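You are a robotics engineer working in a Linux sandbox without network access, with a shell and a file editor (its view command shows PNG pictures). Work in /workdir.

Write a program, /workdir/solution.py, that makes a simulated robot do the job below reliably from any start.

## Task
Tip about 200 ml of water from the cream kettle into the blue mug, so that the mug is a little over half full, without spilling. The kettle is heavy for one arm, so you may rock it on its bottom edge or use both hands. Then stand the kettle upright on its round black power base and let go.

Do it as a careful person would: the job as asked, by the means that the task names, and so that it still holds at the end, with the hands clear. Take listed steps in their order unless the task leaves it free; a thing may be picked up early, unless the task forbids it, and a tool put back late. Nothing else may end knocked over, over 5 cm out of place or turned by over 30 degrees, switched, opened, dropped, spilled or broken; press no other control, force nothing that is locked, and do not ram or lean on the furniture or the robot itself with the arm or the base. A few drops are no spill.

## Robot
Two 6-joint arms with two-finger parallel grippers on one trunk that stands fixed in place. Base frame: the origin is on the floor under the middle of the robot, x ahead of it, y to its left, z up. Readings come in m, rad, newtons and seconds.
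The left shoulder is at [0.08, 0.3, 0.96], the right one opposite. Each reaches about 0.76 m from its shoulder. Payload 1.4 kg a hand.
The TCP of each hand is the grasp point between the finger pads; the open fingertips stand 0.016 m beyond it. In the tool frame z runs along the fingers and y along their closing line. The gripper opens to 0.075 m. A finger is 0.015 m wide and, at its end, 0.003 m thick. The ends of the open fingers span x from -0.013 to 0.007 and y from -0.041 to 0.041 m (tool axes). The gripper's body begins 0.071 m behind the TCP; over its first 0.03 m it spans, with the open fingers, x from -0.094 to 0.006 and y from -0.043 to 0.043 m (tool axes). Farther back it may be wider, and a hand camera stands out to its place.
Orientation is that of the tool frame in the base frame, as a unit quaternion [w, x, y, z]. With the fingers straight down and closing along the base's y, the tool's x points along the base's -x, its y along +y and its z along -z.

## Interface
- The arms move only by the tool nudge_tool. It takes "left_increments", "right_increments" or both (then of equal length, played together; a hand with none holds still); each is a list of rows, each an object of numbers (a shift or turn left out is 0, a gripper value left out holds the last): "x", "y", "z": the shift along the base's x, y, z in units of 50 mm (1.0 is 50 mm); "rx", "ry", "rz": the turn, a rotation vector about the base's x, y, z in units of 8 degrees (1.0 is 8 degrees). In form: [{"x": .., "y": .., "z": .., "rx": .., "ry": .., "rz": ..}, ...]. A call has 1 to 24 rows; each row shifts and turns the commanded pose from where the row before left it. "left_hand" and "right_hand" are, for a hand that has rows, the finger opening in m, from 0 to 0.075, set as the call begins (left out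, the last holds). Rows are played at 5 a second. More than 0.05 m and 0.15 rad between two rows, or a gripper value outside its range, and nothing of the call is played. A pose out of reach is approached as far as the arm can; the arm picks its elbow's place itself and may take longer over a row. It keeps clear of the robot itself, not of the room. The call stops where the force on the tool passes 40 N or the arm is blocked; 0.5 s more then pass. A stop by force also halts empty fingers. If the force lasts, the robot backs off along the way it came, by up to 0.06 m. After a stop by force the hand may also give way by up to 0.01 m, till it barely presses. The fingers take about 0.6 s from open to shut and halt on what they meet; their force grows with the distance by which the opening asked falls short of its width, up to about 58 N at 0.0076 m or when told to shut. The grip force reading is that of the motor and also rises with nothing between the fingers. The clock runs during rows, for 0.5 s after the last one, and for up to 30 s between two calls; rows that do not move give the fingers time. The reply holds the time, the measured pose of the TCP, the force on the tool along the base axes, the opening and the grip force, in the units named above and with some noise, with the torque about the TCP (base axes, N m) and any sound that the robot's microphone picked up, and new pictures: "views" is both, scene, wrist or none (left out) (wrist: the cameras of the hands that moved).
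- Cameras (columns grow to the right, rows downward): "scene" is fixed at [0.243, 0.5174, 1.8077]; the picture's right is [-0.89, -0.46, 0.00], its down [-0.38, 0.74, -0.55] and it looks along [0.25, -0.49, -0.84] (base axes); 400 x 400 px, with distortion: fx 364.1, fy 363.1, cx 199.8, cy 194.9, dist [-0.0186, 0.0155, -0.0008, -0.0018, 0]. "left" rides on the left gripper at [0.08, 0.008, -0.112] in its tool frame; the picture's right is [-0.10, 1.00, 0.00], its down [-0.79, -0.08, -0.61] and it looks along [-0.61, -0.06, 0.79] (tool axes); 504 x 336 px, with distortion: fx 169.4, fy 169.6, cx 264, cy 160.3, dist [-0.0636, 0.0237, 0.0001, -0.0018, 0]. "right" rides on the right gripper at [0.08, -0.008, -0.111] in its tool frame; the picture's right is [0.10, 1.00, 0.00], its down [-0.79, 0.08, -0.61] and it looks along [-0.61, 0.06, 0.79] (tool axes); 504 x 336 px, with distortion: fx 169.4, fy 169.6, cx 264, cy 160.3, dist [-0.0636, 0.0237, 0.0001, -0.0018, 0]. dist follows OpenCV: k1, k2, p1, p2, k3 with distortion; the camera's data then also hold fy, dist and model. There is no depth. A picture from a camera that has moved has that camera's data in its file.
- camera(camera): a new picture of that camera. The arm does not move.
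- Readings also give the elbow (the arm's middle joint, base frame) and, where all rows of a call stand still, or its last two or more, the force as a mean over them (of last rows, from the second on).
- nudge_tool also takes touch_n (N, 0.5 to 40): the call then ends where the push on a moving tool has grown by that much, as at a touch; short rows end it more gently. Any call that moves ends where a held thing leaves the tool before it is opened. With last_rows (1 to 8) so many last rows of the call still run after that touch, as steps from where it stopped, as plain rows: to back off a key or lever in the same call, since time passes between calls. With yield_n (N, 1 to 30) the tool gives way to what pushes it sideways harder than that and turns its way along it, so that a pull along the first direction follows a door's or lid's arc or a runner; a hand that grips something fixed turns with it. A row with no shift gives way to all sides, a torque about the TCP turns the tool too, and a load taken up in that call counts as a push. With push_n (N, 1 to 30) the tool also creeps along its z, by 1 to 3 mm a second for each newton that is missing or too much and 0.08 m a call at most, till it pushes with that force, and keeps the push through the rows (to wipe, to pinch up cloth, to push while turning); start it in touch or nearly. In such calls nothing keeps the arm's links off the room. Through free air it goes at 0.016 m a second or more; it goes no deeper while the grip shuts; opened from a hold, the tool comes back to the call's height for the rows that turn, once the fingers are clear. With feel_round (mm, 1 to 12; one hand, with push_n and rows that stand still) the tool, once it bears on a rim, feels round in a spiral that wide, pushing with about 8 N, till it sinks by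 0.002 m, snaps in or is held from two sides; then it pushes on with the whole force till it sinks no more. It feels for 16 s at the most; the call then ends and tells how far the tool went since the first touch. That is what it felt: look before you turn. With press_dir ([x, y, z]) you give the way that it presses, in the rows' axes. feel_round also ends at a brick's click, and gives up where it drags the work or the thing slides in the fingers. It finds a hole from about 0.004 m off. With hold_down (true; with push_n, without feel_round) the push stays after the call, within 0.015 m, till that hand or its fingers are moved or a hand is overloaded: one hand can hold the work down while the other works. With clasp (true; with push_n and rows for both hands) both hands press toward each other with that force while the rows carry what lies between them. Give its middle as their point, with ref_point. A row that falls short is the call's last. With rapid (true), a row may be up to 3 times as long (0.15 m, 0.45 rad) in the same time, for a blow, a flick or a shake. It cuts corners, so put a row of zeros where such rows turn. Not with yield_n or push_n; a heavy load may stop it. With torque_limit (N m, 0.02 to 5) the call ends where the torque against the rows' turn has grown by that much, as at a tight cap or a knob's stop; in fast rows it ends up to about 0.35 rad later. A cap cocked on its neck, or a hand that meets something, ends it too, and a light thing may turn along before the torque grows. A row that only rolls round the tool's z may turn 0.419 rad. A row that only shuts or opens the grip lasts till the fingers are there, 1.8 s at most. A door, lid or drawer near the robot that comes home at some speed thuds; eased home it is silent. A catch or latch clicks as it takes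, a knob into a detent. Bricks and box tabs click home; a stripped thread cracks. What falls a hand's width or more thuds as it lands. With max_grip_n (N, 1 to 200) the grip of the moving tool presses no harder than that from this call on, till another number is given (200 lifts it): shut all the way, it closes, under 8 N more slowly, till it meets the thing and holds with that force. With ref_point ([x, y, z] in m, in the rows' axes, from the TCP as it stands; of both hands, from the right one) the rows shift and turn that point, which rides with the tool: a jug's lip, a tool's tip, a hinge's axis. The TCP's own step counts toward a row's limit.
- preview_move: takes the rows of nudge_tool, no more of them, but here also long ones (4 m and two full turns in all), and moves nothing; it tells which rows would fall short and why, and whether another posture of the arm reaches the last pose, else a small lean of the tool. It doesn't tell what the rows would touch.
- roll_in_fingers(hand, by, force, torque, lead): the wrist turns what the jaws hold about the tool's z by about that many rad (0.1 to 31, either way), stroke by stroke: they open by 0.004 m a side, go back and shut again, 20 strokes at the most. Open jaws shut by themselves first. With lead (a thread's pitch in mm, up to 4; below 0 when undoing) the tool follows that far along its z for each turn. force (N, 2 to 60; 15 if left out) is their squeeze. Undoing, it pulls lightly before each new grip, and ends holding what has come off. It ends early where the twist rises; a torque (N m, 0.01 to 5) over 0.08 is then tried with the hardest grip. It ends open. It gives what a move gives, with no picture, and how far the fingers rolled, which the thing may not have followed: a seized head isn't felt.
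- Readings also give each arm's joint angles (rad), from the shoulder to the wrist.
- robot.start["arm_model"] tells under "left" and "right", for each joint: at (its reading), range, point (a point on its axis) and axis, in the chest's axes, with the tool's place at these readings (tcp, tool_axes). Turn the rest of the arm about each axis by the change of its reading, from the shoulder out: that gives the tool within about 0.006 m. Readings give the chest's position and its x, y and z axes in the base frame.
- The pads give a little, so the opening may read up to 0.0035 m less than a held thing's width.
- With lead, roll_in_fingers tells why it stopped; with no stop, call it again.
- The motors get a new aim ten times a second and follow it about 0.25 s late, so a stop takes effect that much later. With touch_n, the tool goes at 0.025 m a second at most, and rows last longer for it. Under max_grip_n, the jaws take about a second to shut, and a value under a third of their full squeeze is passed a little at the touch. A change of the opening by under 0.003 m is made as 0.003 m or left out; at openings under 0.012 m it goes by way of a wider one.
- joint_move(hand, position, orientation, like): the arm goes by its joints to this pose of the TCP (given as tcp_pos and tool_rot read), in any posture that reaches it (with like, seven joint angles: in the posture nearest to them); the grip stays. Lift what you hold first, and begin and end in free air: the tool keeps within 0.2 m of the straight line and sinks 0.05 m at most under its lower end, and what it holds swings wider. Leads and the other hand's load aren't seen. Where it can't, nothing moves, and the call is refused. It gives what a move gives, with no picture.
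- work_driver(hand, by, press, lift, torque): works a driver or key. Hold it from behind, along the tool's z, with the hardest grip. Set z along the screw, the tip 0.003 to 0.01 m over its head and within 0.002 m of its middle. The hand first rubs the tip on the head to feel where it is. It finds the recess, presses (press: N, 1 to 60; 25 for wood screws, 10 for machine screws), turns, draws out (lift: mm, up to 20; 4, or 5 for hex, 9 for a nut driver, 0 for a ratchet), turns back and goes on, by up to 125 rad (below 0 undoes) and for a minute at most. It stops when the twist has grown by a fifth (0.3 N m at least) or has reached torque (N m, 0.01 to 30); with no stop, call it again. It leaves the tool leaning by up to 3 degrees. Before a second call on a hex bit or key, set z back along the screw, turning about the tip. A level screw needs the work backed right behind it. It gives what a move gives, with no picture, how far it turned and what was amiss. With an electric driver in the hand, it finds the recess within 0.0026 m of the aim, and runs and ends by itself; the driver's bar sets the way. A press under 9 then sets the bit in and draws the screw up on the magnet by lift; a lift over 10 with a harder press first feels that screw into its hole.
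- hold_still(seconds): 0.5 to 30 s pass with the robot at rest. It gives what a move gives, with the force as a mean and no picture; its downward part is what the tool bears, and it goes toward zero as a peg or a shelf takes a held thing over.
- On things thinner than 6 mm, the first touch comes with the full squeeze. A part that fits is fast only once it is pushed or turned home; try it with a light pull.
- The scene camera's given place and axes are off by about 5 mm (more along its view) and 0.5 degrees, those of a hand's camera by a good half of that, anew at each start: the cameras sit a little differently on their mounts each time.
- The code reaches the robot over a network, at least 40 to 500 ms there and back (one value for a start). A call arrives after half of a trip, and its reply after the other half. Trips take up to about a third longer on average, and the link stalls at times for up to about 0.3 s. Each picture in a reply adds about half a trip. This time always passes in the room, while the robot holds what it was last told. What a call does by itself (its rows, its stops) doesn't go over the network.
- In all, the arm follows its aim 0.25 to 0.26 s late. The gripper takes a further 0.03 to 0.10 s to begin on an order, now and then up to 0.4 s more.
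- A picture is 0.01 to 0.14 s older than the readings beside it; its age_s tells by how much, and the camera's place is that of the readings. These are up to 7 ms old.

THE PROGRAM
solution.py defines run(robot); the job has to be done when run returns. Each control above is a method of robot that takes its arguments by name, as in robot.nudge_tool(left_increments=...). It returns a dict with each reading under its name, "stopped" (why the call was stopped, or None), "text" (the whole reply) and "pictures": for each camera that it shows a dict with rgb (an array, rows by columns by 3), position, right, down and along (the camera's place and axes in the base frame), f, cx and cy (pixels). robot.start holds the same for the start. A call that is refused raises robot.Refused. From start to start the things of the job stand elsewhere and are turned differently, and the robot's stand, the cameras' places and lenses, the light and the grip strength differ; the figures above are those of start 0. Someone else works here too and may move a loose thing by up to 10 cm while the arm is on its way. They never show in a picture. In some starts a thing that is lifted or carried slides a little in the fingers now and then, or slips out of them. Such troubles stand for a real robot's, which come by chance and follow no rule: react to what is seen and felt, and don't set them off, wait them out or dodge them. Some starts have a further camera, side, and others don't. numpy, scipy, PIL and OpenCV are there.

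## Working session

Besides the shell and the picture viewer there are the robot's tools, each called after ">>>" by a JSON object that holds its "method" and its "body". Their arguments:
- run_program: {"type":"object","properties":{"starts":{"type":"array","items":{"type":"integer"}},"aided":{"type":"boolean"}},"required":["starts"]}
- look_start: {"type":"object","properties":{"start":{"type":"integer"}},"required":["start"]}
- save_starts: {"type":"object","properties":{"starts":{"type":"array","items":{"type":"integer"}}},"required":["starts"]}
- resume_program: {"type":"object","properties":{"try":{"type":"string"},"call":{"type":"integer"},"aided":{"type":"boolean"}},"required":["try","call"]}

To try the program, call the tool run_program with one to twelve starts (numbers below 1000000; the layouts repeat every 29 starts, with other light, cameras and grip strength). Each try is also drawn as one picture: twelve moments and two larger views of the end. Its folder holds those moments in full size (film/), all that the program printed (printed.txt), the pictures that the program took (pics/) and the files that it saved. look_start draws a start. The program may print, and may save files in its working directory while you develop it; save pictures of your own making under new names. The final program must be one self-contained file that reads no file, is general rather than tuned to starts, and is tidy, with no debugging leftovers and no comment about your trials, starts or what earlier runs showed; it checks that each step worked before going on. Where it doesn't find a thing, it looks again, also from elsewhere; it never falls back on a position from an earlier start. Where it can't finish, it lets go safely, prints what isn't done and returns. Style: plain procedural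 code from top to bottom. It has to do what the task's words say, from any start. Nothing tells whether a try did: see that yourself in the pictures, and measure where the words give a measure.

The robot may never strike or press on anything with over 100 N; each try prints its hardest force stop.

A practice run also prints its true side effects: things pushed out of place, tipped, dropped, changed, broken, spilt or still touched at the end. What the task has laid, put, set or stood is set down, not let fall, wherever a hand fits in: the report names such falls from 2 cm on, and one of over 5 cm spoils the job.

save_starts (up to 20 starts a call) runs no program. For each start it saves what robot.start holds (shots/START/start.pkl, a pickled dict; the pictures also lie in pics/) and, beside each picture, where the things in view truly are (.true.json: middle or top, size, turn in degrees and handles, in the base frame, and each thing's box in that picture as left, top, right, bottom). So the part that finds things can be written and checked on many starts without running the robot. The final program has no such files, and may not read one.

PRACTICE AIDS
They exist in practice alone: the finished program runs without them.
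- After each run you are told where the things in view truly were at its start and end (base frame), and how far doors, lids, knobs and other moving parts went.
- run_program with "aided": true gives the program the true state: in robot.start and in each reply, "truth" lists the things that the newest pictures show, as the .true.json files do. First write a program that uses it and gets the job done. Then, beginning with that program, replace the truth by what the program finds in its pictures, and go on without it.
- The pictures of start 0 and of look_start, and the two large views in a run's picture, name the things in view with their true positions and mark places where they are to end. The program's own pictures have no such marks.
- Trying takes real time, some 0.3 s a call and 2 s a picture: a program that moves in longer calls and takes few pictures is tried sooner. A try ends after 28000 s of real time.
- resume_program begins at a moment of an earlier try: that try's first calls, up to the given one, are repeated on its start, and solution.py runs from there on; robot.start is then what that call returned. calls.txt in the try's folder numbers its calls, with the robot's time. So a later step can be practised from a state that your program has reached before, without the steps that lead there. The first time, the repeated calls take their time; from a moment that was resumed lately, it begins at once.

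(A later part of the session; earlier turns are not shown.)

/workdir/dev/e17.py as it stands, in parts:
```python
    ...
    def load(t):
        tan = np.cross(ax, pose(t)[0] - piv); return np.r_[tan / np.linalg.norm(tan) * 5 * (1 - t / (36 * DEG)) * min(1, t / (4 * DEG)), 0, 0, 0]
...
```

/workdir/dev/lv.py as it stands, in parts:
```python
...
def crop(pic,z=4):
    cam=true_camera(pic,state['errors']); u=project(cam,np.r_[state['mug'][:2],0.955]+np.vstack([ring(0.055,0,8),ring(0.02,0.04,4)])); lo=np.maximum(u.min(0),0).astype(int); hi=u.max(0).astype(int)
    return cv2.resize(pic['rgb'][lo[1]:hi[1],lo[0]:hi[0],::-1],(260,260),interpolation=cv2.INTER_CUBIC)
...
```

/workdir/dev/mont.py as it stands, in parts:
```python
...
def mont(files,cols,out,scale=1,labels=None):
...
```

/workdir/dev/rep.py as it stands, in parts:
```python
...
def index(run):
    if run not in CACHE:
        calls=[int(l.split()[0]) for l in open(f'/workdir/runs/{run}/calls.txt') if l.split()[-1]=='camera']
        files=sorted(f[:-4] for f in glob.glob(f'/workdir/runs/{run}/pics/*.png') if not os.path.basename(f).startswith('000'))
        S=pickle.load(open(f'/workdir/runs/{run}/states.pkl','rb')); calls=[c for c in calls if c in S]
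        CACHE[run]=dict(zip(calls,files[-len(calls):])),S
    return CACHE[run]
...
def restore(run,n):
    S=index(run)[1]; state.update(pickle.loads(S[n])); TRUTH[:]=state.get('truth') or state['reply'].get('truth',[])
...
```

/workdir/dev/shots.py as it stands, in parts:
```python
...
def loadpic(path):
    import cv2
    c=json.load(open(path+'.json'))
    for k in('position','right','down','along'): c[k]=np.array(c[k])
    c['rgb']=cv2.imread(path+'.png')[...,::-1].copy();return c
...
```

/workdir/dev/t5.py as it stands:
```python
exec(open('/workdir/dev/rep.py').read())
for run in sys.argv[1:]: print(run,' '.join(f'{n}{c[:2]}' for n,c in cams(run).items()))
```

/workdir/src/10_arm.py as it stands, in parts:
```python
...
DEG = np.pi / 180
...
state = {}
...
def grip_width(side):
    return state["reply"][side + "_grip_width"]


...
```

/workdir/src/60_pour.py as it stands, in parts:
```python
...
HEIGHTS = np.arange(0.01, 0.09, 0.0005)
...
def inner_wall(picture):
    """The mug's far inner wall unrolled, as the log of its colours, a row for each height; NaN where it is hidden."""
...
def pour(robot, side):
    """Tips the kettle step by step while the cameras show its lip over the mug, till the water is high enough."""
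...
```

```bash
cd /workdir; grep -v "fit.*standing_\|fit.*tipped" runs/065_start68/log.txt | cut -c1-200
```

```text
  fit0 fingers le[0.0 0.0 0.0 0.0 0.0 0.0]q0.92/1.00 d[]
  fit1 fingers ri[0.0 0.0 0.0 0.0 0.0 0.0]q0.83/1.00 d[]
knob spare 14 turn -21 #19 t45 e[1 2 4] r[-0 -1 0] w22.6 lag10 F[-9 4 1] K[0.760 0.018] y-90 t0 B[0.760 0.018] y-90
turned #20 t48 e[-1 -2 4] r[-0 -1 -0] w22.6 lag10 F[-9 2 -0] K[0.759 0.013] y-111 t0 B[0.760 0.018] y-90
knob spare 13 turn -16 #37 t93 e[1 1 3] r[0 -1 0] w22.6 lag9 F[-7 2 -0] K[0.761 0.013] y-112 t0 B[0.760 0.018] y-90
turned #38 t96 e[0 -1 4] r[-0 -1 0] w22.6 lag11 F[-9 3 0] K[0.761 0.013] y-127 t0 B[0.760 0.018] y-90
knob spare 8 turn -16 #55 t140 e[2 1 4] r[-0 -1 0] w22.6 lag9 F[-4 2 0] K[0.761 0.013] y-127 t0 B[0.760 0.018] y-90
turned #56 t143 e[1 -1 4] r[-1 -1 0] w22.6 lag11 F[-9 3 0] K[0.760 0.013] y-143 t0 B[0.760 0.018] y-90
handle #90 t231 e[1 2 -3] r[-0 0 1] w22.8 lag5 F[-6 3 -0] K[0.761 0.013] y-144 t0 B[0.760 0.017] y-90
  fit13 kettle_in le[-0.7 1.5 -3.3 1.8 3.6 0.4]q0.66/0.38 d[1 1 -2 50 9 -34]
walked #94 t242 e[5 8 2] r[1 -2 2] w25.6 lag62 F[5 -2 -6] K[0.676 0.004] y-161 t12 B[0.760 0.017] y-90
    true [18.8 12.2 1.7] true-held [-22 -9 -2][3.4 -7.8 1.6] toe [2 1 -9] toe on base [-27 19 -2]
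lifted #96 t248 e[-6 0 2] r[1 -2 -0] w23.4 lag88 F[2 -2 -15] K[0.451 0.056] y-177 t36 B[0.760 0.017] y-90
    true [1.2 36.0 2.2] true-held [-24 -26 -38][-2.1 4.0 1.6] toe [-36 -19 -31] toe on base [-307 50 197]
  fit14 kettle_in le[-0.7 1.5 -3.3 1.8 3.6 0.4]q0.54/0.49 d[-0 -3 -5 224 109 -115]
pour #112 t50.0 seen47.1 lip[-10 1 248] lev-1.0:0.00 w22.6 true[-36 -23 215]
pour #116 t55.0 seen55.0 lip[-13 -10 190] lev25.5:0.11 w22.6 true[-25 -15 185]
pour #119 t55.0 seen55.3 lip[-20 -4 193] lev21.0:0.15 w22.6 true[-19 -4 194]
pour #122 t60.0 seen59.8 lip[-17 -2 184] lev-1.0:0.08 w22.6 true[-16 -2 190]
pour #125 t60.5 seen58.7 lip[-12 -1 193] lev-1.0:0.07 w22.6 true[-13 -2 193]
pour #131 t0.0 seen44.4 lip[-38 -21 258] lev-1.0:0.07 w22.6 true[-33 -18 246]
  fit27 kettle_in le[-0.8 1.5 -3.3 1.8 3.6 0.3]q0.55/0.48 d[1 -16 -6 207 54 -31]
  fit28 bare_base scq0.73/1.00 d[0 -0]
  fit29 bare_base scq0.84/1.00 d[-0 -0]
landed #148 t320 e[0 0 0] r[0 0 0] w0.0 lag0 F[0 0 -0] K[0.501 -0.040] y-122 t95 B[0.760 0.017] y-90
    true [-89.2 147.4 83.8] true-held [-44 -136 -547][-101.0 145.2 94.0] toe [-211 6 -337] toe on base [-67 -299 58]
  fit30 resting_k scq0.30/1.00 d[-22 10 208 -57 -49 0 1]
  fit31 resting_k scq0.30/1.00 d[-22 10 208 -57 -49 0 1]
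```

```bash
cd /workdir && cut -c1-200 runs/065_start79/log.txt | head -40
```

```text
  fit0 fingers le[0.0 0.0 0.0 0.0 0.0 0.0]q0.93/1.00 d[]
  fit1 fingers ri[0.0 0.0 0.0 0.0 0.0 0.0]q0.79/1.00 d[]
  fit2 standing_ scq0.84/1.00 ri[-0.7 -0.8 -0.5 0.9 0.7 3.1]q0.87/0.90 d[-5 4 -1 0 -0] err[2 -3]-1
  fit3 standing_ scq0.83/0.75 ri[-0.3 -0.2 -0.6 0.7 0.3 3.4]q0.82/0.68 d[2 1 -7 -0 0] err[4 -3]-1
  fit4 standing_ scq0.84/1.00 ri[-0.3 -0.2 -1.0 0.9 0.3 3.5]q0.85/0.93 d[-0 0 0 0 -0] err[3 -2]-0
  fit5 standing_ scq0.84/0.75 ri[-0.2 0.1 -1.0 0.8 0.3 3.5]q0.83/0.68 d[0 1 -6 -0 0] err[4 -1]-1
  fit6 standing_ scq0.84/1.00 ri[-0.3 0.1 -1.3 0.9 0.3 3.6]q0.85/0.93 d[-0 0 -1 0 -0] err[4 -1]-1
  fit7 standing_ scq0.83/0.74 ri[-0.2 0.3 -1.3 0.8 0.3 3.6]q0.84/0.67 d[0 0 -9 -0 0] err[4 -1]-1
  fit8 standing_ scq0.84/1.00 ri[-0.3 0.3 -1.6 1.0 0.3 3.6]q0.85/0.93 d[-0 0 -1 1 -0] err[4 -0]-1
  fit9 standing_ scq0.84/0.74 ri[-0.2 0.4 -1.5 1.0 0.3 3.5]q0.82/0.66 d[0 -0 -9 -0 0] err[4 -0]-1
  fit10 standing_ scq0.84/1.00 ri[-0.2 0.4 -1.7 1.2 0.4 3.6]q0.86/0.91 d[-0 0 -2 0 -0] err[4 0]-1
  fit11 standing_ scq0.83/0.73 ri[-0.2 0.5 -1.6 1.0 0.4 3.6]q0.82/0.65 d[0 -0 -7 -0 0] err[4 0]-1
  fit12 standing_ scq0.84/1.00 ri[-0.2 0.5 -1.8 1.2 0.4 3.6]q0.86/0.91 d[-0 0 -0 0 -0] err[4 1]-1
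  fit13 standing_ scq0.83/0.74 ri[-0.2 0.6 -1.8 1.1 0.4 3.5]q0.84/0.67 d[0 -0 -5 -0 -0] err[4 1]-1
  fit14 standing_ scq0.85/1.00 ri[-0.2 0.5 -1.9 1.3 0.4 3.6]q0.86/0.91 d[-0 0 -2 0 -0] err[4 1]-1
  fit15 standing_ scq0.83/0.74 ri[-0.1 0.6 -1.9 1.2 0.4 3.6]q0.83/0.67 d[0 -0 -7 -0 0] err[4 1]-1
  fit16 standing_ scq0.84/1.00 ri[-0.2 0.6 -2.1 1.3 0.4 3.7]q0.86/0.92 d[-0 0 -2 0 -0] err[4 1]-1
  fit17 standing_ scq0.83/0.74 ri[-0.1 0.7 -2.0 1.2 0.4 3.6]q0.82/0.67 d[0 -0 -9 -0 0] err[4 1]-1
  fit18 standing_ scq0.84/1.00 ri[-0.2 0.7 -2.2 1.4 0.3 3.6]q0.85/0.92 d[-0 0 -3 1 -0] err[4 1]-1
```

```bash
cd /workdir && for s in 61 62 63 65 67 69 71 73 78 81; do echo == $s; grep -A1 "^handle\|^walked\|^lifted\|^landed\|refused" runs/065_start$s/log.txt | grep -v "^--\|standing_\|resting\|bare" | sed -e 's/ K\[.*//; s/le\[[^]]*\]//; s/toe \[[^]]*\]//' | tr '\n' ' ' | sed -e 's/  */ /g; s/walked/\n  W/g; s/lifted/\n  U/g; s/landed/\n  D/g' | cut -c1-200; echo; grep kettle_in runs/065_start$s/log.txt | sed -e 's/.*\]q/q/' | tr '\n' ' '; echo; done
```

```text
== 61
handle #124 t276 e[1 2 1] r[-0 0 1] w22.8 lag8 F[-5 4 1] fit17 kettle_in q0.68/0.39 d[3 -1 -0 23 4 -12] 
  W #128 t287 e[9 9 -6] r[2 -2 3] w22.8 lag71 F[2 1 -8] true [21.5 18.7 0.9] true-held [-6 -5 -2][0.1 -0.6 0.1] toe on base [-32 12 -2] 
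  U #130 t292 e[-7 -1 4] r[0 -1 -0] w23.0 lag90 F[4 -2 -12] true [7.6 34.4 0.9] true-held [-6 -13 -13][-1.3 1.0 0.7] toe on base [-283 54 213] 
  D #227 t383 e[4 3 6] r[0 -2 0] w23.0 lag49 F[-4 0 -3] true [18.3 20.4 4.1] true-held [-10 -13 -15][-0.8 0.4 4.7] toe on base [-3 9 -2] 

q0.68/0.39 d[3 -1 -0 23 4 -12] q0.65/0.41 d[-1 -1 -2 17 27 -18] q0.63/0.42 d[-3 1 -3 26 -14 4] 
== 62
handle #128 t285 e[2 2 -1] r[-0 1 1] w22.8 lag6 F[-5 2 1] fit17 kettle_in q0.72/0.35 d[3 1 2 2 7 -30] 
  W #132 t296 e[10 11 -6] r[2 -2 3] w22.8 lag70 F[8 -2 -10] true [22.5 18.7 1.9] true-held [-17 -2 -2][1.0 -0.8 0.9] toe on base [-33 23 -2] 
  U #134 t301 e[-8 1 1] r[1 -0 -1] w22.8 lag89 F[6 -1 -9] true [8.7 34.3 1.8] true-held [-12 -3 -5][0.4 0.2 1.2] toe on base [-284 72 205] 
  D #239 t407 e[3 1 1] r[0 -0 0] w22.8 lag55 F[5 -0 -3] true [19.5 21.1 0.1] true-held [-17 -3 -4][0.4 -0.3 -0.1] toe on base [-2 0 -3] 

q0.72/0.35 d[3 1 2 2 7 -30] q0.68/0.35 d[0 -2 0 15 0 15] q0.65/0.35 d[0 -0 -0 3 -2 0] 
== 63
handle #121 t281 e[2 1 2] r[-0 -0 0] w22.7 lag8 F[-0 1 1] fit17 kettle_in q0.77/0.32 d[0 0 0 -9 -7 -2] 
  W #125 t290 e[12 11 -2] r[0 -2 2] w25.4 lag63 F[7 -1 -0] true [19.4 14.8 4.0] true-held [-3 -11 1][-1.6 -5.3 4.3] toe on base [-16 16 -1] 
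  U #127 t295 e[-3 1 6] r[-0 -2 -0] w25.2 lag81 F[-0 -0 -20] true [4.0 34.3 4.6] true-held [-12 -18 -23][-4.7 1.7 4.9] toe on base [-293 53 203] 
  D #194 t380 e[1 3 5] r[0 -2 1] w22.9 lag41 F[-10 2 -2] true [11.9 24.3 5.5] true-held [-3 -25 -20][-7.4 4.7 5.9] toe on base [-11 6 -3] 

q0.77/0.32 d[0 0 0 -9 -7 -2] q0.67/0.37 d[-1 -9 -2 144 0 -48] q0.73/0.40 d[-6 6 -6 45 -23 -19] 
== 65
handle #86 t184 e[2 2 -1] r[-0 -0 1] w22.8 lag6 F[-5 2 0] fit13 kettle_in q0.73/0.37 d[1 1 2 16 2 -16] 
  W #90 t195 e[10 10 -4] r[2 -2 2] w22.8 lag66 F[3 -1 -7] true [27.5 19.2 0.9] true-held [-12 2 -4][1.4 -0.2 0.4] toe on base [-29 14 -2] 
  U #92 t200 e[-6 0 5] r[0 -1 -1] w22.8 lag84 F[0 -1 -14] true [13.8 35.0 0.6] true-held [-10 -1 -8][0.8 1.2 0.3] toe on base [-269 61 219] 
  D #200 t281 e[3 0 3] r[0 -1 0] w22.4 lag48 F[-5 1 -3] true [22.5 22.3 1.1] true-held [-14 -3 -10][-1.9 1.2 1.0] toe on base [-3 2 -3] 

q0.73/0.37 d[1 1 2 16 2 -16] q0.77/0.38 d[-2 -9 -3 38 17 74] q0.67/0.39 d[-2 6 -3 1 -26 -21] 
== 67
handle #107 t237 e[3 1 1] r[-1 0 1] w22.9 lag7 F[-5 2 -1] fit15 kettle_in q0.63/0.38 d[0 1 -0 11 -2 -12] 
  W #111 t248 e[13 10 -5] r[1 -2 3] w22.9 lag70 F[0 -1 -7] true [21.9 19.4 0.9] true-held [-6 -3 -4][0.5 -0.0 0.4] toe on base [-32 16 -3] 
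  U #113 t253 e[-3 1 7] r[0 -2 -0] w22.9 lag91 F[4 -1 -13] true [8.5 33.6 0.5] true-held [-5 -6 -10][-0.1 1.0 0.7] toe on base [-276 66 217] 
  D #223 t345 e[4 3 2] r[0 -1 0] w22.7 lag54 F[-1 -0 -2] true [13.7 20.8 4.4] true-held [-4 -31 -7][-5.4 -0.1 4.5] toe on base [-1 -6 -2] 

q0.63/0.38 d[0 1 -0 11 -2 -12] q0.66/0.37 d[-3 -5 -5 -5 38 -5] q0.58/0.39 d[-3 1 -4 47 4 18] 
== 69
handle #89 t197 e[3 3 2] r[-1 -0 1] w22.9 lag9 F[-5 2 2] fit15 kettle_in q0.69/0.34 d[0 1 1 -43 -19 -1] 
  W #93 t207 e[15 13 -4] r[1 -3 3] w22.9 lag70 F[3 -1 -8] true [24.7 18.8 1.1] true-held [-4 -2 -8][1.0 0.3 1.0] toe on base [-25 17 -2] 
  U #95 t212 e[-0 0 -2] r[0 0 -0] w22.9 lag75 F[1 -2 -16] true [11.0 35.7 1.7] true-held [-4 -8 -12][0.3 1.0 1.4] toe on base [-314 81 203] 
  D #155 t272 e[2 1 -1] r[0 -0 1] w22.9 lag56 F[-14 3 -5] true [23.5 21.1 -0.9] true-held [-9 2 -2][2.3 -0.6 -1.3] toe on base [1 -2 -3] handle #183 t326 e[3 5 1] r[-0 -0 1] w22.9 lag9 F[-7 2 0] fit45

q0.69/0.34 d[0 1 1 -43 -19 -1] q0.69/0.36 d[1 -1 -1 60 34 -15] q0.70/0.36 d[0 -0 -0 -6 -3 1] q0.67/0.38 d[1 3 -4 39 8 -27] q0.70/0.38 d[1 0 -5 22 0 -17] q0.67/0.38 d[1 1 -5 49 9 -26] 
== 71
handle #51 t116 e[-0 -2 -1] r[-0 0 -0] w22.4 lag4 F[-4 3 0] fit9 kettle_in q0.70/0.34 d[-0 -2 2 28 -1 25] 
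  W #55 t126 e[10 8 -4] r[1 -3 2] w22.4 lag71 F[7 -2 -7] true [22.7 19.0 -0.4] true-held [1 1 -6][0.1 0.1 0.0] toe on base [-29 11 -2] 
  U #57 t132 e[-5 -1 7] r[0 -2 -0] w22.4 lag92 F[1 -2 -15] true [10.3 33.5 -0.3] true-held [-2 0 -12][-0.5 1.5 -0.1] toe on base [-256 62 234] 
  D #153 t221 e[1 3 2] r[0 -3 1] w22.3 lag41 F[-5 2 -3] true [15.0 20.5 3.9] true-held [3 -18 -14][-6.0 1.4 4.6] toe on base [2 6 -2] 

q0.70/0.34 d[-0 -2 2 28 -1 25] q0.59/0.39 d[1 3 -5 -72 -30 -59] q0.70/0.32 d[-1 -3 3 82 29 78] 
== 73
handle #70 t156 e[1 -1 2] r[-0 -0 -0] w22.9 lag7 F[-2 1 2] fit11 kettle_in q0.70/0.33 d[0 -1 -0 8 -4 16] 
  W #74 t167 e[11 7 -6] r[1 -3 2] w22.8 lag68 F[6 -3 -7] true [19.7 18.8 0.3] true-held [-6 -11 -5][-0.2 0.1 0.2] toe on base [-30 13 -2] 
  U #76 t172 e[-4 1 6] r[-0 -1 0] w22.9 lag83 F[4 -3 -8] true [7.8 34.4 0.5] true-held [-9 -12 -12][-0.6 1.1 0.7] toe on base [-277 73 220] 
  D #171 t255 e[4 1 -0] r[0 -1 1] w22.8 lag52 F[-6 2 -4] true [17.9 21.7 0.2] true-held [-5 -12 -6][-0.4 0.7 0.0] toe on base [3 0 -3] 

q0.70/0.33 d[0 -1 -0 8 -4 16] q0.57/0.32 d[0 1 1 -5 10 4] q0.58/0.33 d[-0 -0 -0 8 -7 -2] 
== 78
handle #88 t195 e[2 1 0] r[-0 0 1] w23.0 lag6 F[-4 2 0] fit13 kettle_in q0.69/0.36 d[1 1 -2 20 4 -9] 
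  W #92 t206 e[13 9 -7] r[1 -3 3] w23.0 lag70 F[7 -2 -7] true [17.0 18.6 0.5] true-held [-9 -7 -2][0.7 -0.5 -0.2] toe on base [-29 15 -2] 
  U #94 t211 e[-2 1 1] r[0 -0 0] w23.0 lag84 F[-4 -0 -21] true [4.2 34.6 0.9] true-held [-10 -12 -10][0.3 0.3 0.5] toe on base [-290 74 209] 
  D #190 t297 e[3 3 -1] r[1 0 1] w23.0 lag53 F[-8 2 -4] true [14.3 22.1 -0.0] true-held [-10 -11 -2][0.1 0.0 -0.6] toe on base [-4 -1 -3] 

q0.69/0.36 d[1 1 -2 20 4 -9] q0.68/0.36 d[0 -1 -0 -16 -1 8] q0.66/0.38 d[0 -0 0 24 1 -0] 
== 81
handle #85 t192 e[1 2 0] r[-0 0 0] w22.8 lag7 F[-8 6 1] fit13 kettle_in q0.71/0.36 d[0 -1 -1 11 -3 28] 
  W #89 t203 e[13 8 -6] r[-0 -4 3] w22.8 lag75 F[8 -4 -6] true [11.4 18.8 -0.3] true-held [-1 -5 -6][-0.8 0.4 0.4] toe on base [-27 12 -2] 
  U #91 t208 e[-1 0 -1] r[0 -0 0] w22.8 lag76 F[5 -3 -9] true [-0.5 35.1 0.4] true-held [-5 -8 -15][-1.4 1.2 0.2] toe on base [-316 83 225] 
  D #169 t279 e[6 3 0] r[0 -1 1] w22.8 lag54 F[-6 1 -5] true [9.9 22.1 0.7] true-held [-1 -11 -7][-0.8 1.2 0.8] toe on base [3 0 -3] 

q0.71/0.36 d[0 -1 -1 11 -3 28] q0.71/0.35 d[-0 1 0 -5 2 7] q0.69/0.34 d[0 1 -0 4 -4 -13] 
```

```bash
cd /workdir && for s in 61 62 63 65 67 69 71 73 78 81; do echo -n "$s: "; grep "^pour" runs/065_start$s/log.txt | sed -e 's/.* t\([0-9.]*\) seen\([0-9.-]*\).*lev\([0-9.-]*\):\([0-9.]*\).*/\1:\3\/\4/; s/-1.0//; s/\.0:/:/; s/\/0\./\//' | tr '\n' ' '; echo; done
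```

```text
61: 50:/00 55:/05 60:/04 62:/04 64:/03 66:/03 68:/04 70:/04 72:/04 74:/05 76:14.0/28 77.3:27.5/16 78.6:36.0/15 79.9:45.0/18 80.8:54.5/13 81.3:61.5/17 0:63.0/31 
62: 50:/00 55:/04 60:/05 60:/04 62:/03 64:/03 66:/03 68:/03 70:/02 72:/04 74:13.5/28 75.3:21.5/25 76.6:32.5/17 77.9:40.5/16 79.2:51.0/13 79.7:57.0/14 0:58.5/24 
63: 50:/00 55:14.0/09 60:/07 60.8:/05 61.3:/04 61.8:/05 0:/04 
65: 50:/00 55:/03 60:/02 62:/03 64:/03 66:/04 68:/03 70:/04 72:/04 74:/04 76:12.5/26 77.3:22.0/30 78.6:29.5/17 79.9:41.5/14 81.1:50.5/14 81.6:59.5/16 0:61.0/23 
67: 50:/00 55:/03 60:/05 62:/04 64:/04 66:/02 68:/05 70:/05 72:/03 74:12.5/43 75.3:16.5/26 76.6:27.5/17 77.9:33.5/12 79.2:44.0/13 80.2:51.5/09 80.7:60.0/11 0:60.5/21 
69: 50:/00 55:12.5/11 60:/08 60.9:/05 61.4:/07 61.9:/05 0:/05 
71: 50:/00 55:20.5/15 60:21.5/14 61.3:21.0/15 62.6:20.5/12 63.9:21.0/12 65.2:25.0/14 66.5:20.0/10 67.8:21.5/12 69.1:22.5/15 70.4:21.5/12 71.7:19.0/13 73:12.5/75 74.3:18.0/59 75.6:25.0/52 76.9:36.0/44 78.2:45.5/28 79.1:57.0/30 0:60.0/20 
73: 50:/00 55:/05 60:/07 62:/07 64:/06 66:/05 68:12.5/09 69.3:/04 70.6:/07 71.9:/04 73.2:/06 74:/07 74.5:/04 75:/06 0:/03 
78: 50:/00 55:/04 60:/04 62:/04 64:/05 66:/05 68:/05 70:/06 72:/05 74:13.0/10 75.3:20.5/39 76.6:28.0/32 77.9:36.5/26 79.2:45.0/24 80.1:57.0/25 0:59.0/13 
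81: 50:/00 55:/08 60:12.5/09 61.3:12.5/09 62.6:13.5/12 63.9:/08 65.2:/08 66.5:/07 67.8:/04 68.5:/05 69:/04 0:/04 
```

```bash
cd /workdir && cat dev/lv5.py | cut -c1-250; echo; cat dev/lv.py | cut -c1-250; ls runs/*/pour.pkl | tr '\n' ' '
```

```text
exec(open('/workdir/dev/lv.py').read().split("if __name__")[0])
import warnings; warnings.simplefilter('ignore')
def profile(change,KC=2.5,KB=1.0):
    steps = change[:-10] - change[10:]
    steps = steps - median_filter(np.nan_to_num(steps), (51, 1, 1))
    strength = cv2.blur(np.nan_to_num(KC * (steps[..., 2] - steps[..., 0]) + KB*np.abs(steps.mean(2))), (3, 3))
    strength = np.ma.array(strength, mask=np.isnan(steps[..., 0]))
    rows = np.arange(len(steps))[:, None, None] + np.round(np.linspace(-8, 8, 9)[:, None] * np.linspace(-1, 1, steps.shape[1])).astype(int)
    lines = strength[np.clip(rows, 0, len(steps) - 1), np.arange(steps.shape[1])]
    return (np.ma.median(lines, 2) * (lines.count(2) > 12)).filled(0).max(1)
for run in sys.argv[1:]:
    log=pickle.load(open(f'/workdir/runs/{run}/pour.pkl','rb')); W=[]
    for e in log:
        pic,state['mug'],state['errors']=e[:3]; W.append(inner_wall(pic))
    out=[]
    for i in range(3,len(W)):
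        p=profile(W[i]-W[2]); h=HEIGHTS[5:-5]; p=p*(h<0.075); k=np.argmax(p); q=p*(abs(h-h[k])>0.006); j=np.argmax(q)
        out.append(f"{h[k]*1000:.0f}:{p[k]:.2f}({h[j]*1000:.0f}:{q[j]:.2f})")
    print(run,' '.join(out))

exec(open('/workdir/dev/vis.py').read())
for f in ('40_take','50_carry','60_pour'): exec(open(f'/workdir/src/{f}.py').read())
def crop(pic,z=4):
    cam=true_camera(pic,state['errors']); u=project(cam,np.r_[state['mug'][:2],0.955]+np.vstack([ring(0.055,0,8),ring(0.02,0.04,4)])); lo=np.maximum(u.min(0),0).astype(int); hi=u.max(0).astype(int)
    return cv2.resize(pic['rgb'][lo[1]:hi[1],lo[0]:hi[0],::-1],(260,260),interpolation=cv2.INTER_CUBIC)
if __name__=='__main__':
  ims=[];names=[]
  for run in sys.argv[2:]:
    log=pickle.load(open(f'/workdir/runs/{run}/pour.pkl','rb')); n=int(sys.argv[1])
    for i in np.linspace(max(len(log)-11,0),len(log)-1,n).round().astype(int):
        pic,state['mug'],state['errors'],seen,tv=log[i][:5]
        w=np.nan_to_num(np.exp(inner_wall(pic))-10); w=np.clip(w*200/np.percentile(w,98),0,255)[::-1,:,::-1].astype(np.uint8)
        ims.append(np.vstack([crop(pic),cv2.resize(w,(260,240),interpolation=cv2.INTER_NEAREST)])); names.append(f'{run[4:]} {i}')
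  mont(ims,int(sys.argv[1]),'/workdir/view/a.png',1,names)
runs/056_start10/pour.pkl runs/058_start10/pour.pkl runs/059_start0/pour.pkl runs/059_start10/pour.pkl runs/059_start17/pour.pkl runs/059_start2/pour.pkl runs/060_start0/pour.pkl runs/060_start1/pour.pkl runs/060_start14/pour.pkl runs/060_start17/pour.pkl runs/060_start2/pour.pkl runs/060_start6/pour.pkl runs/064_start2/pour.pkl runs/065_start61/pour.pkl runs/065_start62/pour.pkl runs/065_start63/pour.pkl runs/065_start65/pour.pkl runs/065_start67/pour.pkl runs/065_start68/pour.pkl runs/065_start69/pour.pkl runs/065_start71/pour.pkl runs/065_start73/pour.pkl runs/065_start78/pour.pkl runs/065_start81/pour.pkl 
```

```bash
cd /workdir && cat > dev/lv6.py <<'EOF'
exec(open('/workdir/dev/lv.py').read().split("if __name__")[0])
import warnings; warnings.simplefilter('ignore')
ims=[];names=[]
for a in sys.argv[1:]:
    run,idx=a.split(':'); run=glob.glob(f'/workdir/runs/{run.replace("_","_start")}')[0]
    log=pickle.load(open(f'{run}/pour.pkl','rb'))
    for i in map(int,idx.split(',')):
        pic,state['mug'],state['errors'],seen,tv=log[i][:5]
        w=np.nan_to_num(np.exp(inner_wall(pic))-10); w=np.clip(w*200/np.percentile(w,98),0,255)[::-1,:,::-1].astype(np.uint8)
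        ims.append(np.vstack([cv2.resize(crop(pic),(200,200)),cv2.resize(w,(200,160),interpolation=cv2.INTER_NEAREST)])); names.append(f'{a.split(":")[0]} {i} {tv/DEG:.0f}')
mont(ims,8,'/workdir/view/a.png',1,names)
EOF
python dev/lv6.py 065_71:0,1,2,8,12,14,16,18 065_81:0,1,2,4,6,9,10 065_68:1 065_73:0,1,5,6,9,12,13,14 065_63:0,1,2,6 065_69:0,1,2,6
```

```text
(no output)
```

View /workdir/view/a.png

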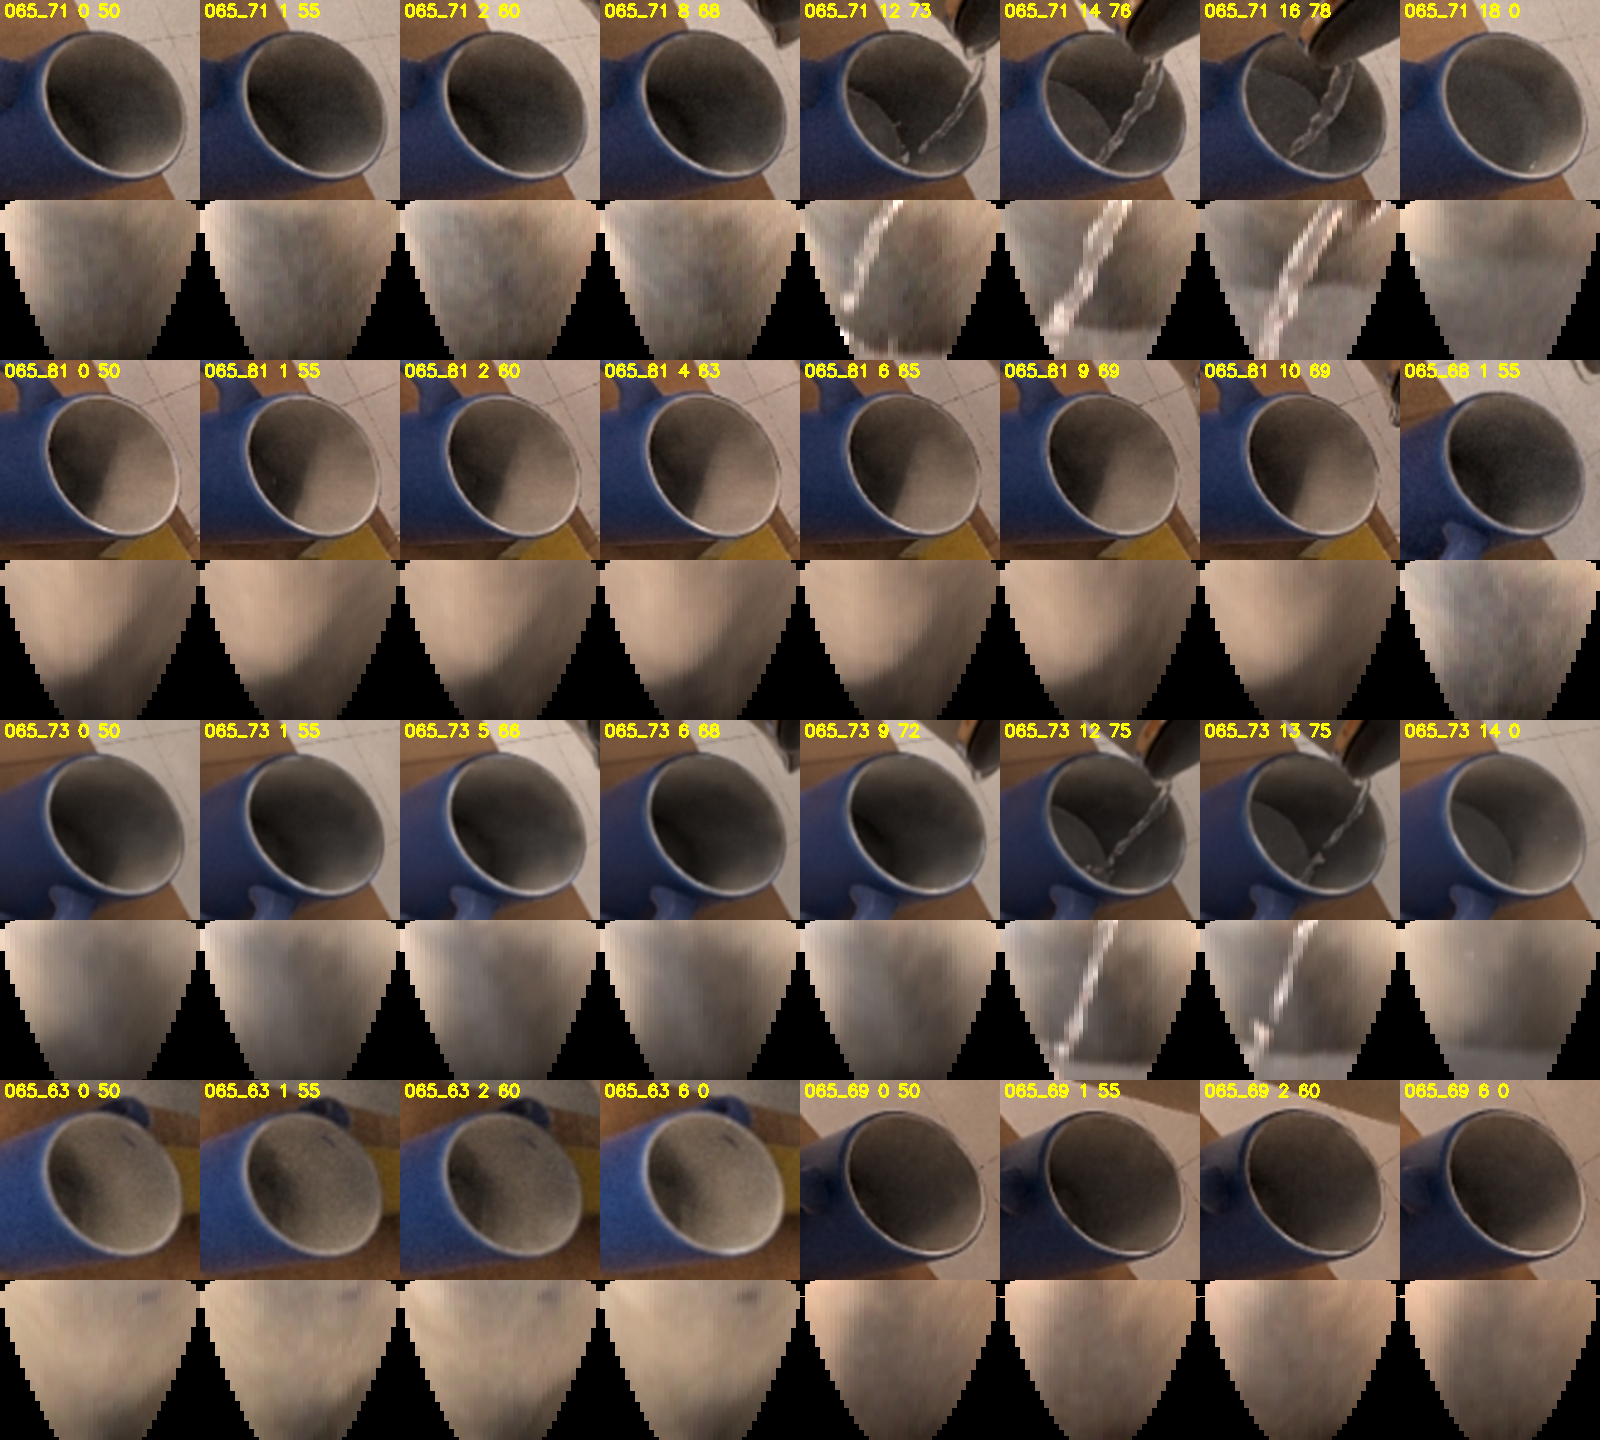

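```bash
cd /workdir && cat > dev/lv7.py <<'EOF'
exec(open('/workdir/dev/lv.py').read().split("if __name__")[0])
import warnings; warnings.simplefilter('ignore')
def profile(change,KC=2.5,KB=1.0):
    steps = change[:-10] - change[10:]
    steps = steps - median_filter(np.nan_to_num(steps), (51, 1, 1))
    strength = cv2.blur(np.nan_to_num(KC * (steps[..., 2] - steps[..., 0]) + KB*np.abs(steps.mean(2))), (3, 3))
    strength = np.ma.array(strength, mask=np.isnan(steps[..., 0]))
    rows = np.arange(len(steps))[:, None, None] + np.round(np.linspace(-8, 8, 9)[:, None] * np.linspace(-1, 1, steps.shape[1])).astype(int)
    lines = strength[np.clip(rows, 0, len(steps) - 1), np.arange(steps.shape[1])]
    return (np.ma.median(lines, 2) * (lines.count(2) > 12)).filled(0).max(1)
def stream(change):
    c=change.mean(2); ridge=np.minimum(c[:,3:-3]-c[:,:-6],c[:,3:-3]-c[:,6:])
    return np.median(np.nan_to_num(ridge[(HEIGHTS>0.04)&(HEIGHTS<0.08)]).max(1))
WALLS={}
def walls(run):
    log=pickle.load(open(f'{run}','rb')); W=[]
    for e in log:
        pic,state['mug'],state['errors']=e[:3]; W.append((inner_wall(pic),e[4]/DEG))
    return W
if __name__=='__main__':
  for f in sorted(glob.glob('/workdir/runs/0[56]*/pour.pkl')):
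    if '060_start2' in f: continue
    W=walls(f); out=[]; ref=W[0][0]; wet=False
    for w,t in W[1:]:
        p=profile(w-ref); h=HEIGHTS[5:-5]; p=p*(h<0.075); k=np.argmax(p); s=stream(w-ref)
        wet|=s>0.07
        out.append(f"{t:.0f}:{s*100:.0f}|{h[k]*1000:.0f}/{p[k]*100:.0f}" if wet else f"{s*100:.0f}|{p[k]*100:.0f}")
        if not wet: ref=0.5*(ref+w)
    print(f.split('/')[-2].replace('start',''),' '.join(out))
EOF
python dev/lv7.py | cut -c1-260
```

```text
Traceback (most recent call last):
  File "/workdir/dev/lv7.py", line 27, in <module>
    out.append(f"{t:.0f}:{s*100:.0f}|{h[k]*1000:.0f}/{p[k]*100:.0f}" if wet else f"{s*100:.0f}|{p[k]*100:.0f}")
                 ^^^^^^^
TypeError: unsupported format string passed to numpy.ndarray.__format__
```

```bash
cd /workdir && sed -i 's/W.append((inner_wall(pic),e\[4\]\/DEG))/W.append((inner_wall(pic),float(np.ravel(e[4])[-1] if np.size(e[4])==1 else e[4][4])\/DEG))/' dev/lv7.py && python dev/lv7.py | cut -c1-260
```

```text
056_10 2|4 3|4 2|3 3|3 2|4 2|4 2|4 3|5 72:29|13/10 73:30|15/41 74:31|21/34 75:37|26/26 76:40|32/17 77:35|39/20 77:30|49/17 79:23|55/15 80:16|60/19
058_10 
059_0 2|3 2|4 2|4 2|4 2|5 2|4 2|3 2|4 2|4 5|3 72:10|13/6 73:11|13/25 74:10|19/21 76:11|29/22 76:5|33/19 77:13|38/22
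059_10 2|5 3|3 3|3 2|4 2|3 2|5 3|3 72:25|13/19 73:36|13/41 75:32|20/28 76:32|28/28 77:42|38/28 78:22|46/20 79:23|58/16
059_17 2|3 2|2 2|2 2|1 1|2 2|2 1|2 1|2 2|2 1|2 3|2 1|2 1|2 2|2 2|2 2|1
059_2 2|3 1|3 1|2 1|2 1|2 1|2 2|2 1|3 1|2 1|2 2|3 2|25 2|15
060_0 2|6 2|3 1|4 1|3 2|5 1|3 2|3 72:10|13/36 73:14|18/18 75:11|24/23 76:14|33/12 77:13|41/13 78:15|51/21 79:15|58/14 0:2|60/29
060_1 1|3 2|3 1|2 1|3 1|2 1|2 1|2 1|3 1|3 2|9 1|6 1|12 3|22 4|17 4|21 3|25 6|24 4|23 2|18
060_14 3|5 5|5 3|4 3|3 3|5 2|2 2|4 2|2 74:46|13/9 76:47|16/28 77:26|26/42 79:20|37/36 80:23|49/29 81:33|56/26 81:38|65/21 0:4|66/14
060_17 3|3 3|3 2|3 2|3 2|3 2|2 1|3 72:19|17/3 73:17|13/60 75:16|22/38 76:21|30/25 77:17|36/28 78:19|45/25 80:17|53/23 80:18|61/23 0:4|63/23
060_6 3|4 2|4 3|3 2|4 2|4 3|3 3|3 72:30|34/4 74:45|13/60 75:40|25/37 77:26|35/44 78:29|46/35 79:34|53/35 80:22|61/32 0:5|62/14
064_2 2|4 1|3 1|3 1|2 2|2 2|3 1|2 1|2 74:11|13/9 76:8|17/13 77:10|27/9 79:9|39/13 80:9|48/15 80:8|55/14 0:2|58/26
065_61 2|5 1|4 2|4 2|2 2|3 1|4 1|4 1|4 74:23|13/8 76:19|15/31 77:26|27/16 79:20|38/15 80:21|46/18 81:24|55/13 81:19|62/18 0:3|63/32
065_62 1|4 2|3 1|3 1|3 1|2 1|2 1|3 1|2 72:10|13/4 74:19|13/30 75:17|22/25 77:14|33/18 78:17|41/14 79:14|52/12 80:11|58/12 0:2|59/23
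065_63 4|9 5|7 4|5 4|6 4|5 3|6
065_65 1|3 1|3 1|3 1|3 1|3 1|3 1|2 1|3 1|2 76:10|13/25 77:11|23/29 79:14|30/19 80:10|42/13 81:12|51/14 82:9|60/14 0:3|61/22
065_67 2|3 2|5 2|2 2|3 2|2 2|4 1|4 2|3 74:30|13/48 75:34|16/22 77:35|27/13 78:33|34/11 79:29|44/12 80:35|52/10 81:30|60/11 0:3|61/23
065_68 55:9|26/11 55:6|21/15 60:6|25/8 60:6|24/12 0:7|29/11
065_69 4|11 3|7 4|6 4|6 4|8 3|9
065_71 7|15 6|10 61:8|21/11 63:7|19/8 64:7|29/10 65:7|13/9 66:7|33/9 68:9|24/11 69:7|24/10 70:5|25/10 72:39|18/9 73:37|13/77 74:47|18/58 76:27|26/48 77:22|35/39 78:27|46/30 79:29|58/28 0:7|61/18
065_73 2|5 3|5 2|4 3|3 3|4 3|4 4|4 3|5 3|4 73:46|13/24 74:38|14/60 75:51|18/37 75:45|22/45 0:5|25/27
065_78 2|4 3|5 2|3 2|4 3|4 2|5 2|5 3|3 74:36|14/16 75:28|20/37 77:32|27/29 78:27|37/26 79:25|47/26 80:20|57/23 0:3|60/13
065_81 3|8 3|8 3|6 3|6 2|8 3|8 3|5 5|5 3|6 4|5 3|8
```

```bash
cd /workdir && cat > dev/lv8.py <<'EOF'
exec(open('/workdir/dev/lv7.py').read().split("if __name__")[0])
import os
if os.path.exists('/tmp/walls.pkl'): ALL=pickle.load(open('/tmp/walls.pkl','rb'))
else: ALL={}
for f in sorted(glob.glob('/workdir/runs/0[5-9]*/pour.pkl')):
    if f not in ALL and '060_start2' not in f and '058' not in f: ALL[f]=walls(f)
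pickle.dump(ALL,open('/tmp/walls.pkl','wb'))
def grain(change):
    c=change.mean(2); d=c[:,2:-2]-0.5*(c[:,:-4]+c[:,4:]); return np.nanmedian(np.abs(d[HEIGHTS<0.06]))
def stream2(change,KC=1.0):
    c=(change.mean(2)+KC*(change[...,2]-change[...,0]))[(HEIGHTS>0.04)&(HEIGHTS<0.08)]
    ridge=np.nan_to_num(c[:,3:-3]-0.5*(c[:,:-6]+c[:,6:]))
    ridge=np.nan_to_num(np.minimum(c[:,3:-3]-c[:,:-6],c[:,3:-3]-c[:,6:]))
    n,m=ridge.shape
    cols=np.arange(m)[:,None,None]+np.round(np.arange(-10,11)[:,None]*np.linspace(-1,1,n)).astype(int)
    v=np.where((cols>=0)&(cols<m),ridge[np.arange(n),np.clip(cols,0,m-1)],0)
    return np.median(v,2).max()
if __name__=='__main__':
  for f,W in ALL.items():
    out=[]; ref=W[0][0]; wet=False; G=[]
    for w,t in W[1:]:
        p=profile(w-ref); h=HEIGHTS[5:-5]; p=p*(h<0.075); k=np.argmax(p); g=grain(w-ref); s=stream2(w-ref); G.append(g)
        wet|=t>70.9 or t<1
        out.append(f"{t:.0f}:{s*100:.0f}|{p[k]*100:.0f}" if wet else f"{s*100:.0f}|{p[k]*100:.0f}")
        if not wet: ref=0.5*(ref+w)
    print(f.split('/')[-2].replace('start',''),f"g{G[0]*1000:.0f},{np.median(G[:7])*1000:.0f},{G[-2]*1000:.0f}",' '.join(out))
EOF
python dev/lv8.py | cut -c1-260
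```

```text
Traceback (most recent call last):
  File "/workdir/dev/lv8.py", line 1, in <module>
    exec(open('/workdir/dev/lv7.py').read().split("if __name__")[0])
    ~~~~^^^^^^^^^^^^^^^^^^^^^^^^^^^^^^^^^^^^^^^^^^^^^^^^^^^^^^^^^^^^
  File "<string>", line 1
    exec(open('/workdir/dev/lv.py').read().split("
                                                 ^
SyntaxError: unterminated string literal (detected at line 1)
```

```bash
cd /workdir && sed -i '1s/.*/__name__="x"; exec(open("\/workdir\/dev\/lv7.py").read()); __name__="__main__"/' dev/lv8.py && python dev/lv8.py | cut -c1-260
```

```text
056_10 g13,11,28 1|4 2|4 2|3 1|3 1|4 1|4 1|4 71:1|5 72:28|9 73:27|42 74:30|32 75:35|26 76:39|18 77:32|20 77:26|18 79:26|15 80:18|20
059_0 g10,9,20 2|3 1|4 1|4 1|4 1|5 1|4 1|3 1|4 1|4 5|3 72:17|6 73:17|25 74:16|21 76:17|22 76:2|19 77:15|22
059_10 g12,11,24 1|5 1|3 2|3 2|4 1|3 1|5 2|3 72:22|19 73:35|41 75:29|28 76:30|28 77:36|28 78:20|20 79:22|16
059_17 g8,6,8 2|3 1|2 2|2 2|1 1|2 1|2 1|2 1|2 1|2 1|2 72:2|2 73:2|2 74:1|2 75:1|3 76:2|2 76:2|2
059_2 g9,7,12 1|3 1|3 1|2 0|2 1|2 1|2 1|2 0|3 1|2 72:1|2 73:3|3 73:5|23 74:1|21
060_0 g11,9,23 2|6 1|3 1|4 1|3 1|5 1|3 1|3 72:14|36 73:18|18 75:15|23 76:16|12 77:18|13 78:20|21 79:17|14 0:1|29
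060_1 g7,5,21 1|3 1|3 1|2 0|3 1|2 0|2 1|2 1|3 72:1|3 72:7|12 73:0|5 75:1|13 76:6|19 77:0|17 78:10|20 80:6|24 81:7|24 81:5|23 0:2|28
060_14 g13,10,22 2|5 3|5 2|4 2|3 2|5 1|2 1|4 72:2|2 74:49|9 76:47|26 77:22|42 79:20|38 80:19|28 81:32|27 81:41|21 0:2|14
060_17 g9,7,20 2|3 2|3 1|3 1|3 1|3 2|2 0|3 72:5|3 73:17|60 75:21|38 76:17|25 77:20|28 78:24|25 80:20|23 80:19|23 0:2|23
060_6 g13,12,25 2|4 1|4 2|3 1|4 1|4 1|3 1|3 72:33|4 74:44|60 75:37|37 77:28|44 78:25|35 79:29|35 80:19|32 0:3|14
064_2 g7,7,18 1|4 1|3 1|3 1|2 1|2 1|3 0|2 72:1|2 74:16|9 76:16|12 77:16|9 79:14|12 80:13|15 80:11|14 0:1|26
065_61 g8,9,21 1|5 1|4 2|4 1|2 2|3 1|4 1|4 72:1|4 74:30|7 76:22|31 77:31|15 79:24|15 80:28|17 81:25|13 81:23|18 0:1|32
065_62 g10,7,14 1|4 1|3 1|3 1|3 1|2 1|2 1|3 1|2 72:11|4 74:20|30 75:18|25 77:17|18 78:18|14 79:14|12 80:11|12 0:2|23
065_63 g19,17,16 3|9 2|7 3|5 2|6 2|5 0:2|6
065_65 g7,6,17 1|3 0|3 1|3 1|3 1|3 1|3 0|2 72:1|3 74:1|3 76:17|28 77:15|28 79:18|19 80:15|16 81:16|14 82:13|16 0:0|22
065_67 g10,8,20 1|3 1|5 2|2 1|3 1|2 1|4 0|4 72:2|3 74:36|44 75:37|27 77:38|12 78:36|10 79:32|11 80:39|11 81:31|11 0:2|22
065_68 g36,26,23 4|11 4|15 2|9 2|9 0:4|12
065_69 g24,18,22 2|11 2|7 2|6 2|6 2|8 0:3|9
065_71 g33,30,42 5|15 3|10 4|11 4|9 4|8 4|11 4|8 4|10 3|10 4|9 72:35|11 73:36|89 74:41|58 76:28|45 77:15|42 78:17|29 79:15|28 0:4|17
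065_73 g13,11,25 1|5 1|5 1|4 1|3 2|4 2|4 4|4 1|5 72:2|4 73:51|23 74:41|61 75:53|35 75:50|46 0:5|28
065_78 g10,9,27 2|4 3|5 1|3 1|4 2|4 1|5 1|5 72:1|3 74:37|13 75:27|36 77:32|29 78:21|25 79:17|26 80:15|23 0:2|13
065_81 g19,16,17 3|8 1|8 2|6 1|6 3|8 2|8 2|5 5|5 2|6 4|5 0:3|8
```

```bash
cd /workdir && cat > dev/t10.py <<'EOF'
exec(open('/workdir/dev/rep.py').read())
ims=[];names=[]
for a in sys.argv[1:]:
    run,ns=a.split(':'); run=run.replace('_','_start')
    for n in map(int,ns.split(',')):
        restore(run,n); p=loadpic(index(run)[0][n]); rgb=p['rgb'][150:336,170:350,::-1].astype(float)
        ims.append(cv2.resize(np.clip(255*(rgb/255)**0.55,0,255).astype(np.uint8),None,fx=2.2,fy=2.2,interpolation=cv2.INTER_CUBIC)); names.append(f"{a.split(':')[0]} {n} w{grip_width('left')*1000:.1f}")
mont(ims,4,'/workdir/view/a.png',1,names)
EOF
python dev/t5.py 065_start68 | cut -c1-600 | tail -3; python dev/t5.py 065_start63 | cut -c1-2000 | tail -3
```

```text
065_start68 3le 6ri 7sc 9sc 10le 12sc 13le 16sc 27sc 28le 30sc 31le 34sc 45sc 46le 48sc 49le 52sc 63sc 64le 66sc 69sc 70ri 73sc 74ri 78sc 79le 81sc 82le 87sc 91le 94sc 96sc 104le 108sc 109ri 112ri 113sc 116ri 117sc 119ri 120sc 122ri 123sc 125ri 131ri 134le 135sc 146sc 148sc 155sc 157sc 158le 160sc 162sc 163le 165sc 166ri 168sc 169le 171sc 172ri 174sc 175le 177sc 178ri
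065_start63 3le 6ri 7sc 9sc 10le 12sc 13le 16sc 27sc 28le 30sc 31le 34sc 45sc 46le 48sc 49le 52sc 63sc 64le 66sc 67le 70sc 81sc 82le 84sc 85le 87sc 98sc 99le 101sc 103sc 104si 105ri 107sc 108si 109ri 112sc 113le 115sc 116le 119sc 122le 125sc 127sc 138le 143sc 144si 145ri 148ri 149si 150sc 153ri 154si 155sc 158ri 159si 160sc 162ri 163si 164sc 166ri 167si 168sc 170ri 176ri 178le 179sc 192sc 194sc 197sc 198si 199sc 206sc 207si
```

```bash
cd /workdir && python dev/t10.py 064_2:97,103,106,118 065_68:91,104,134 065_63:138
```

```text
(no output)
```

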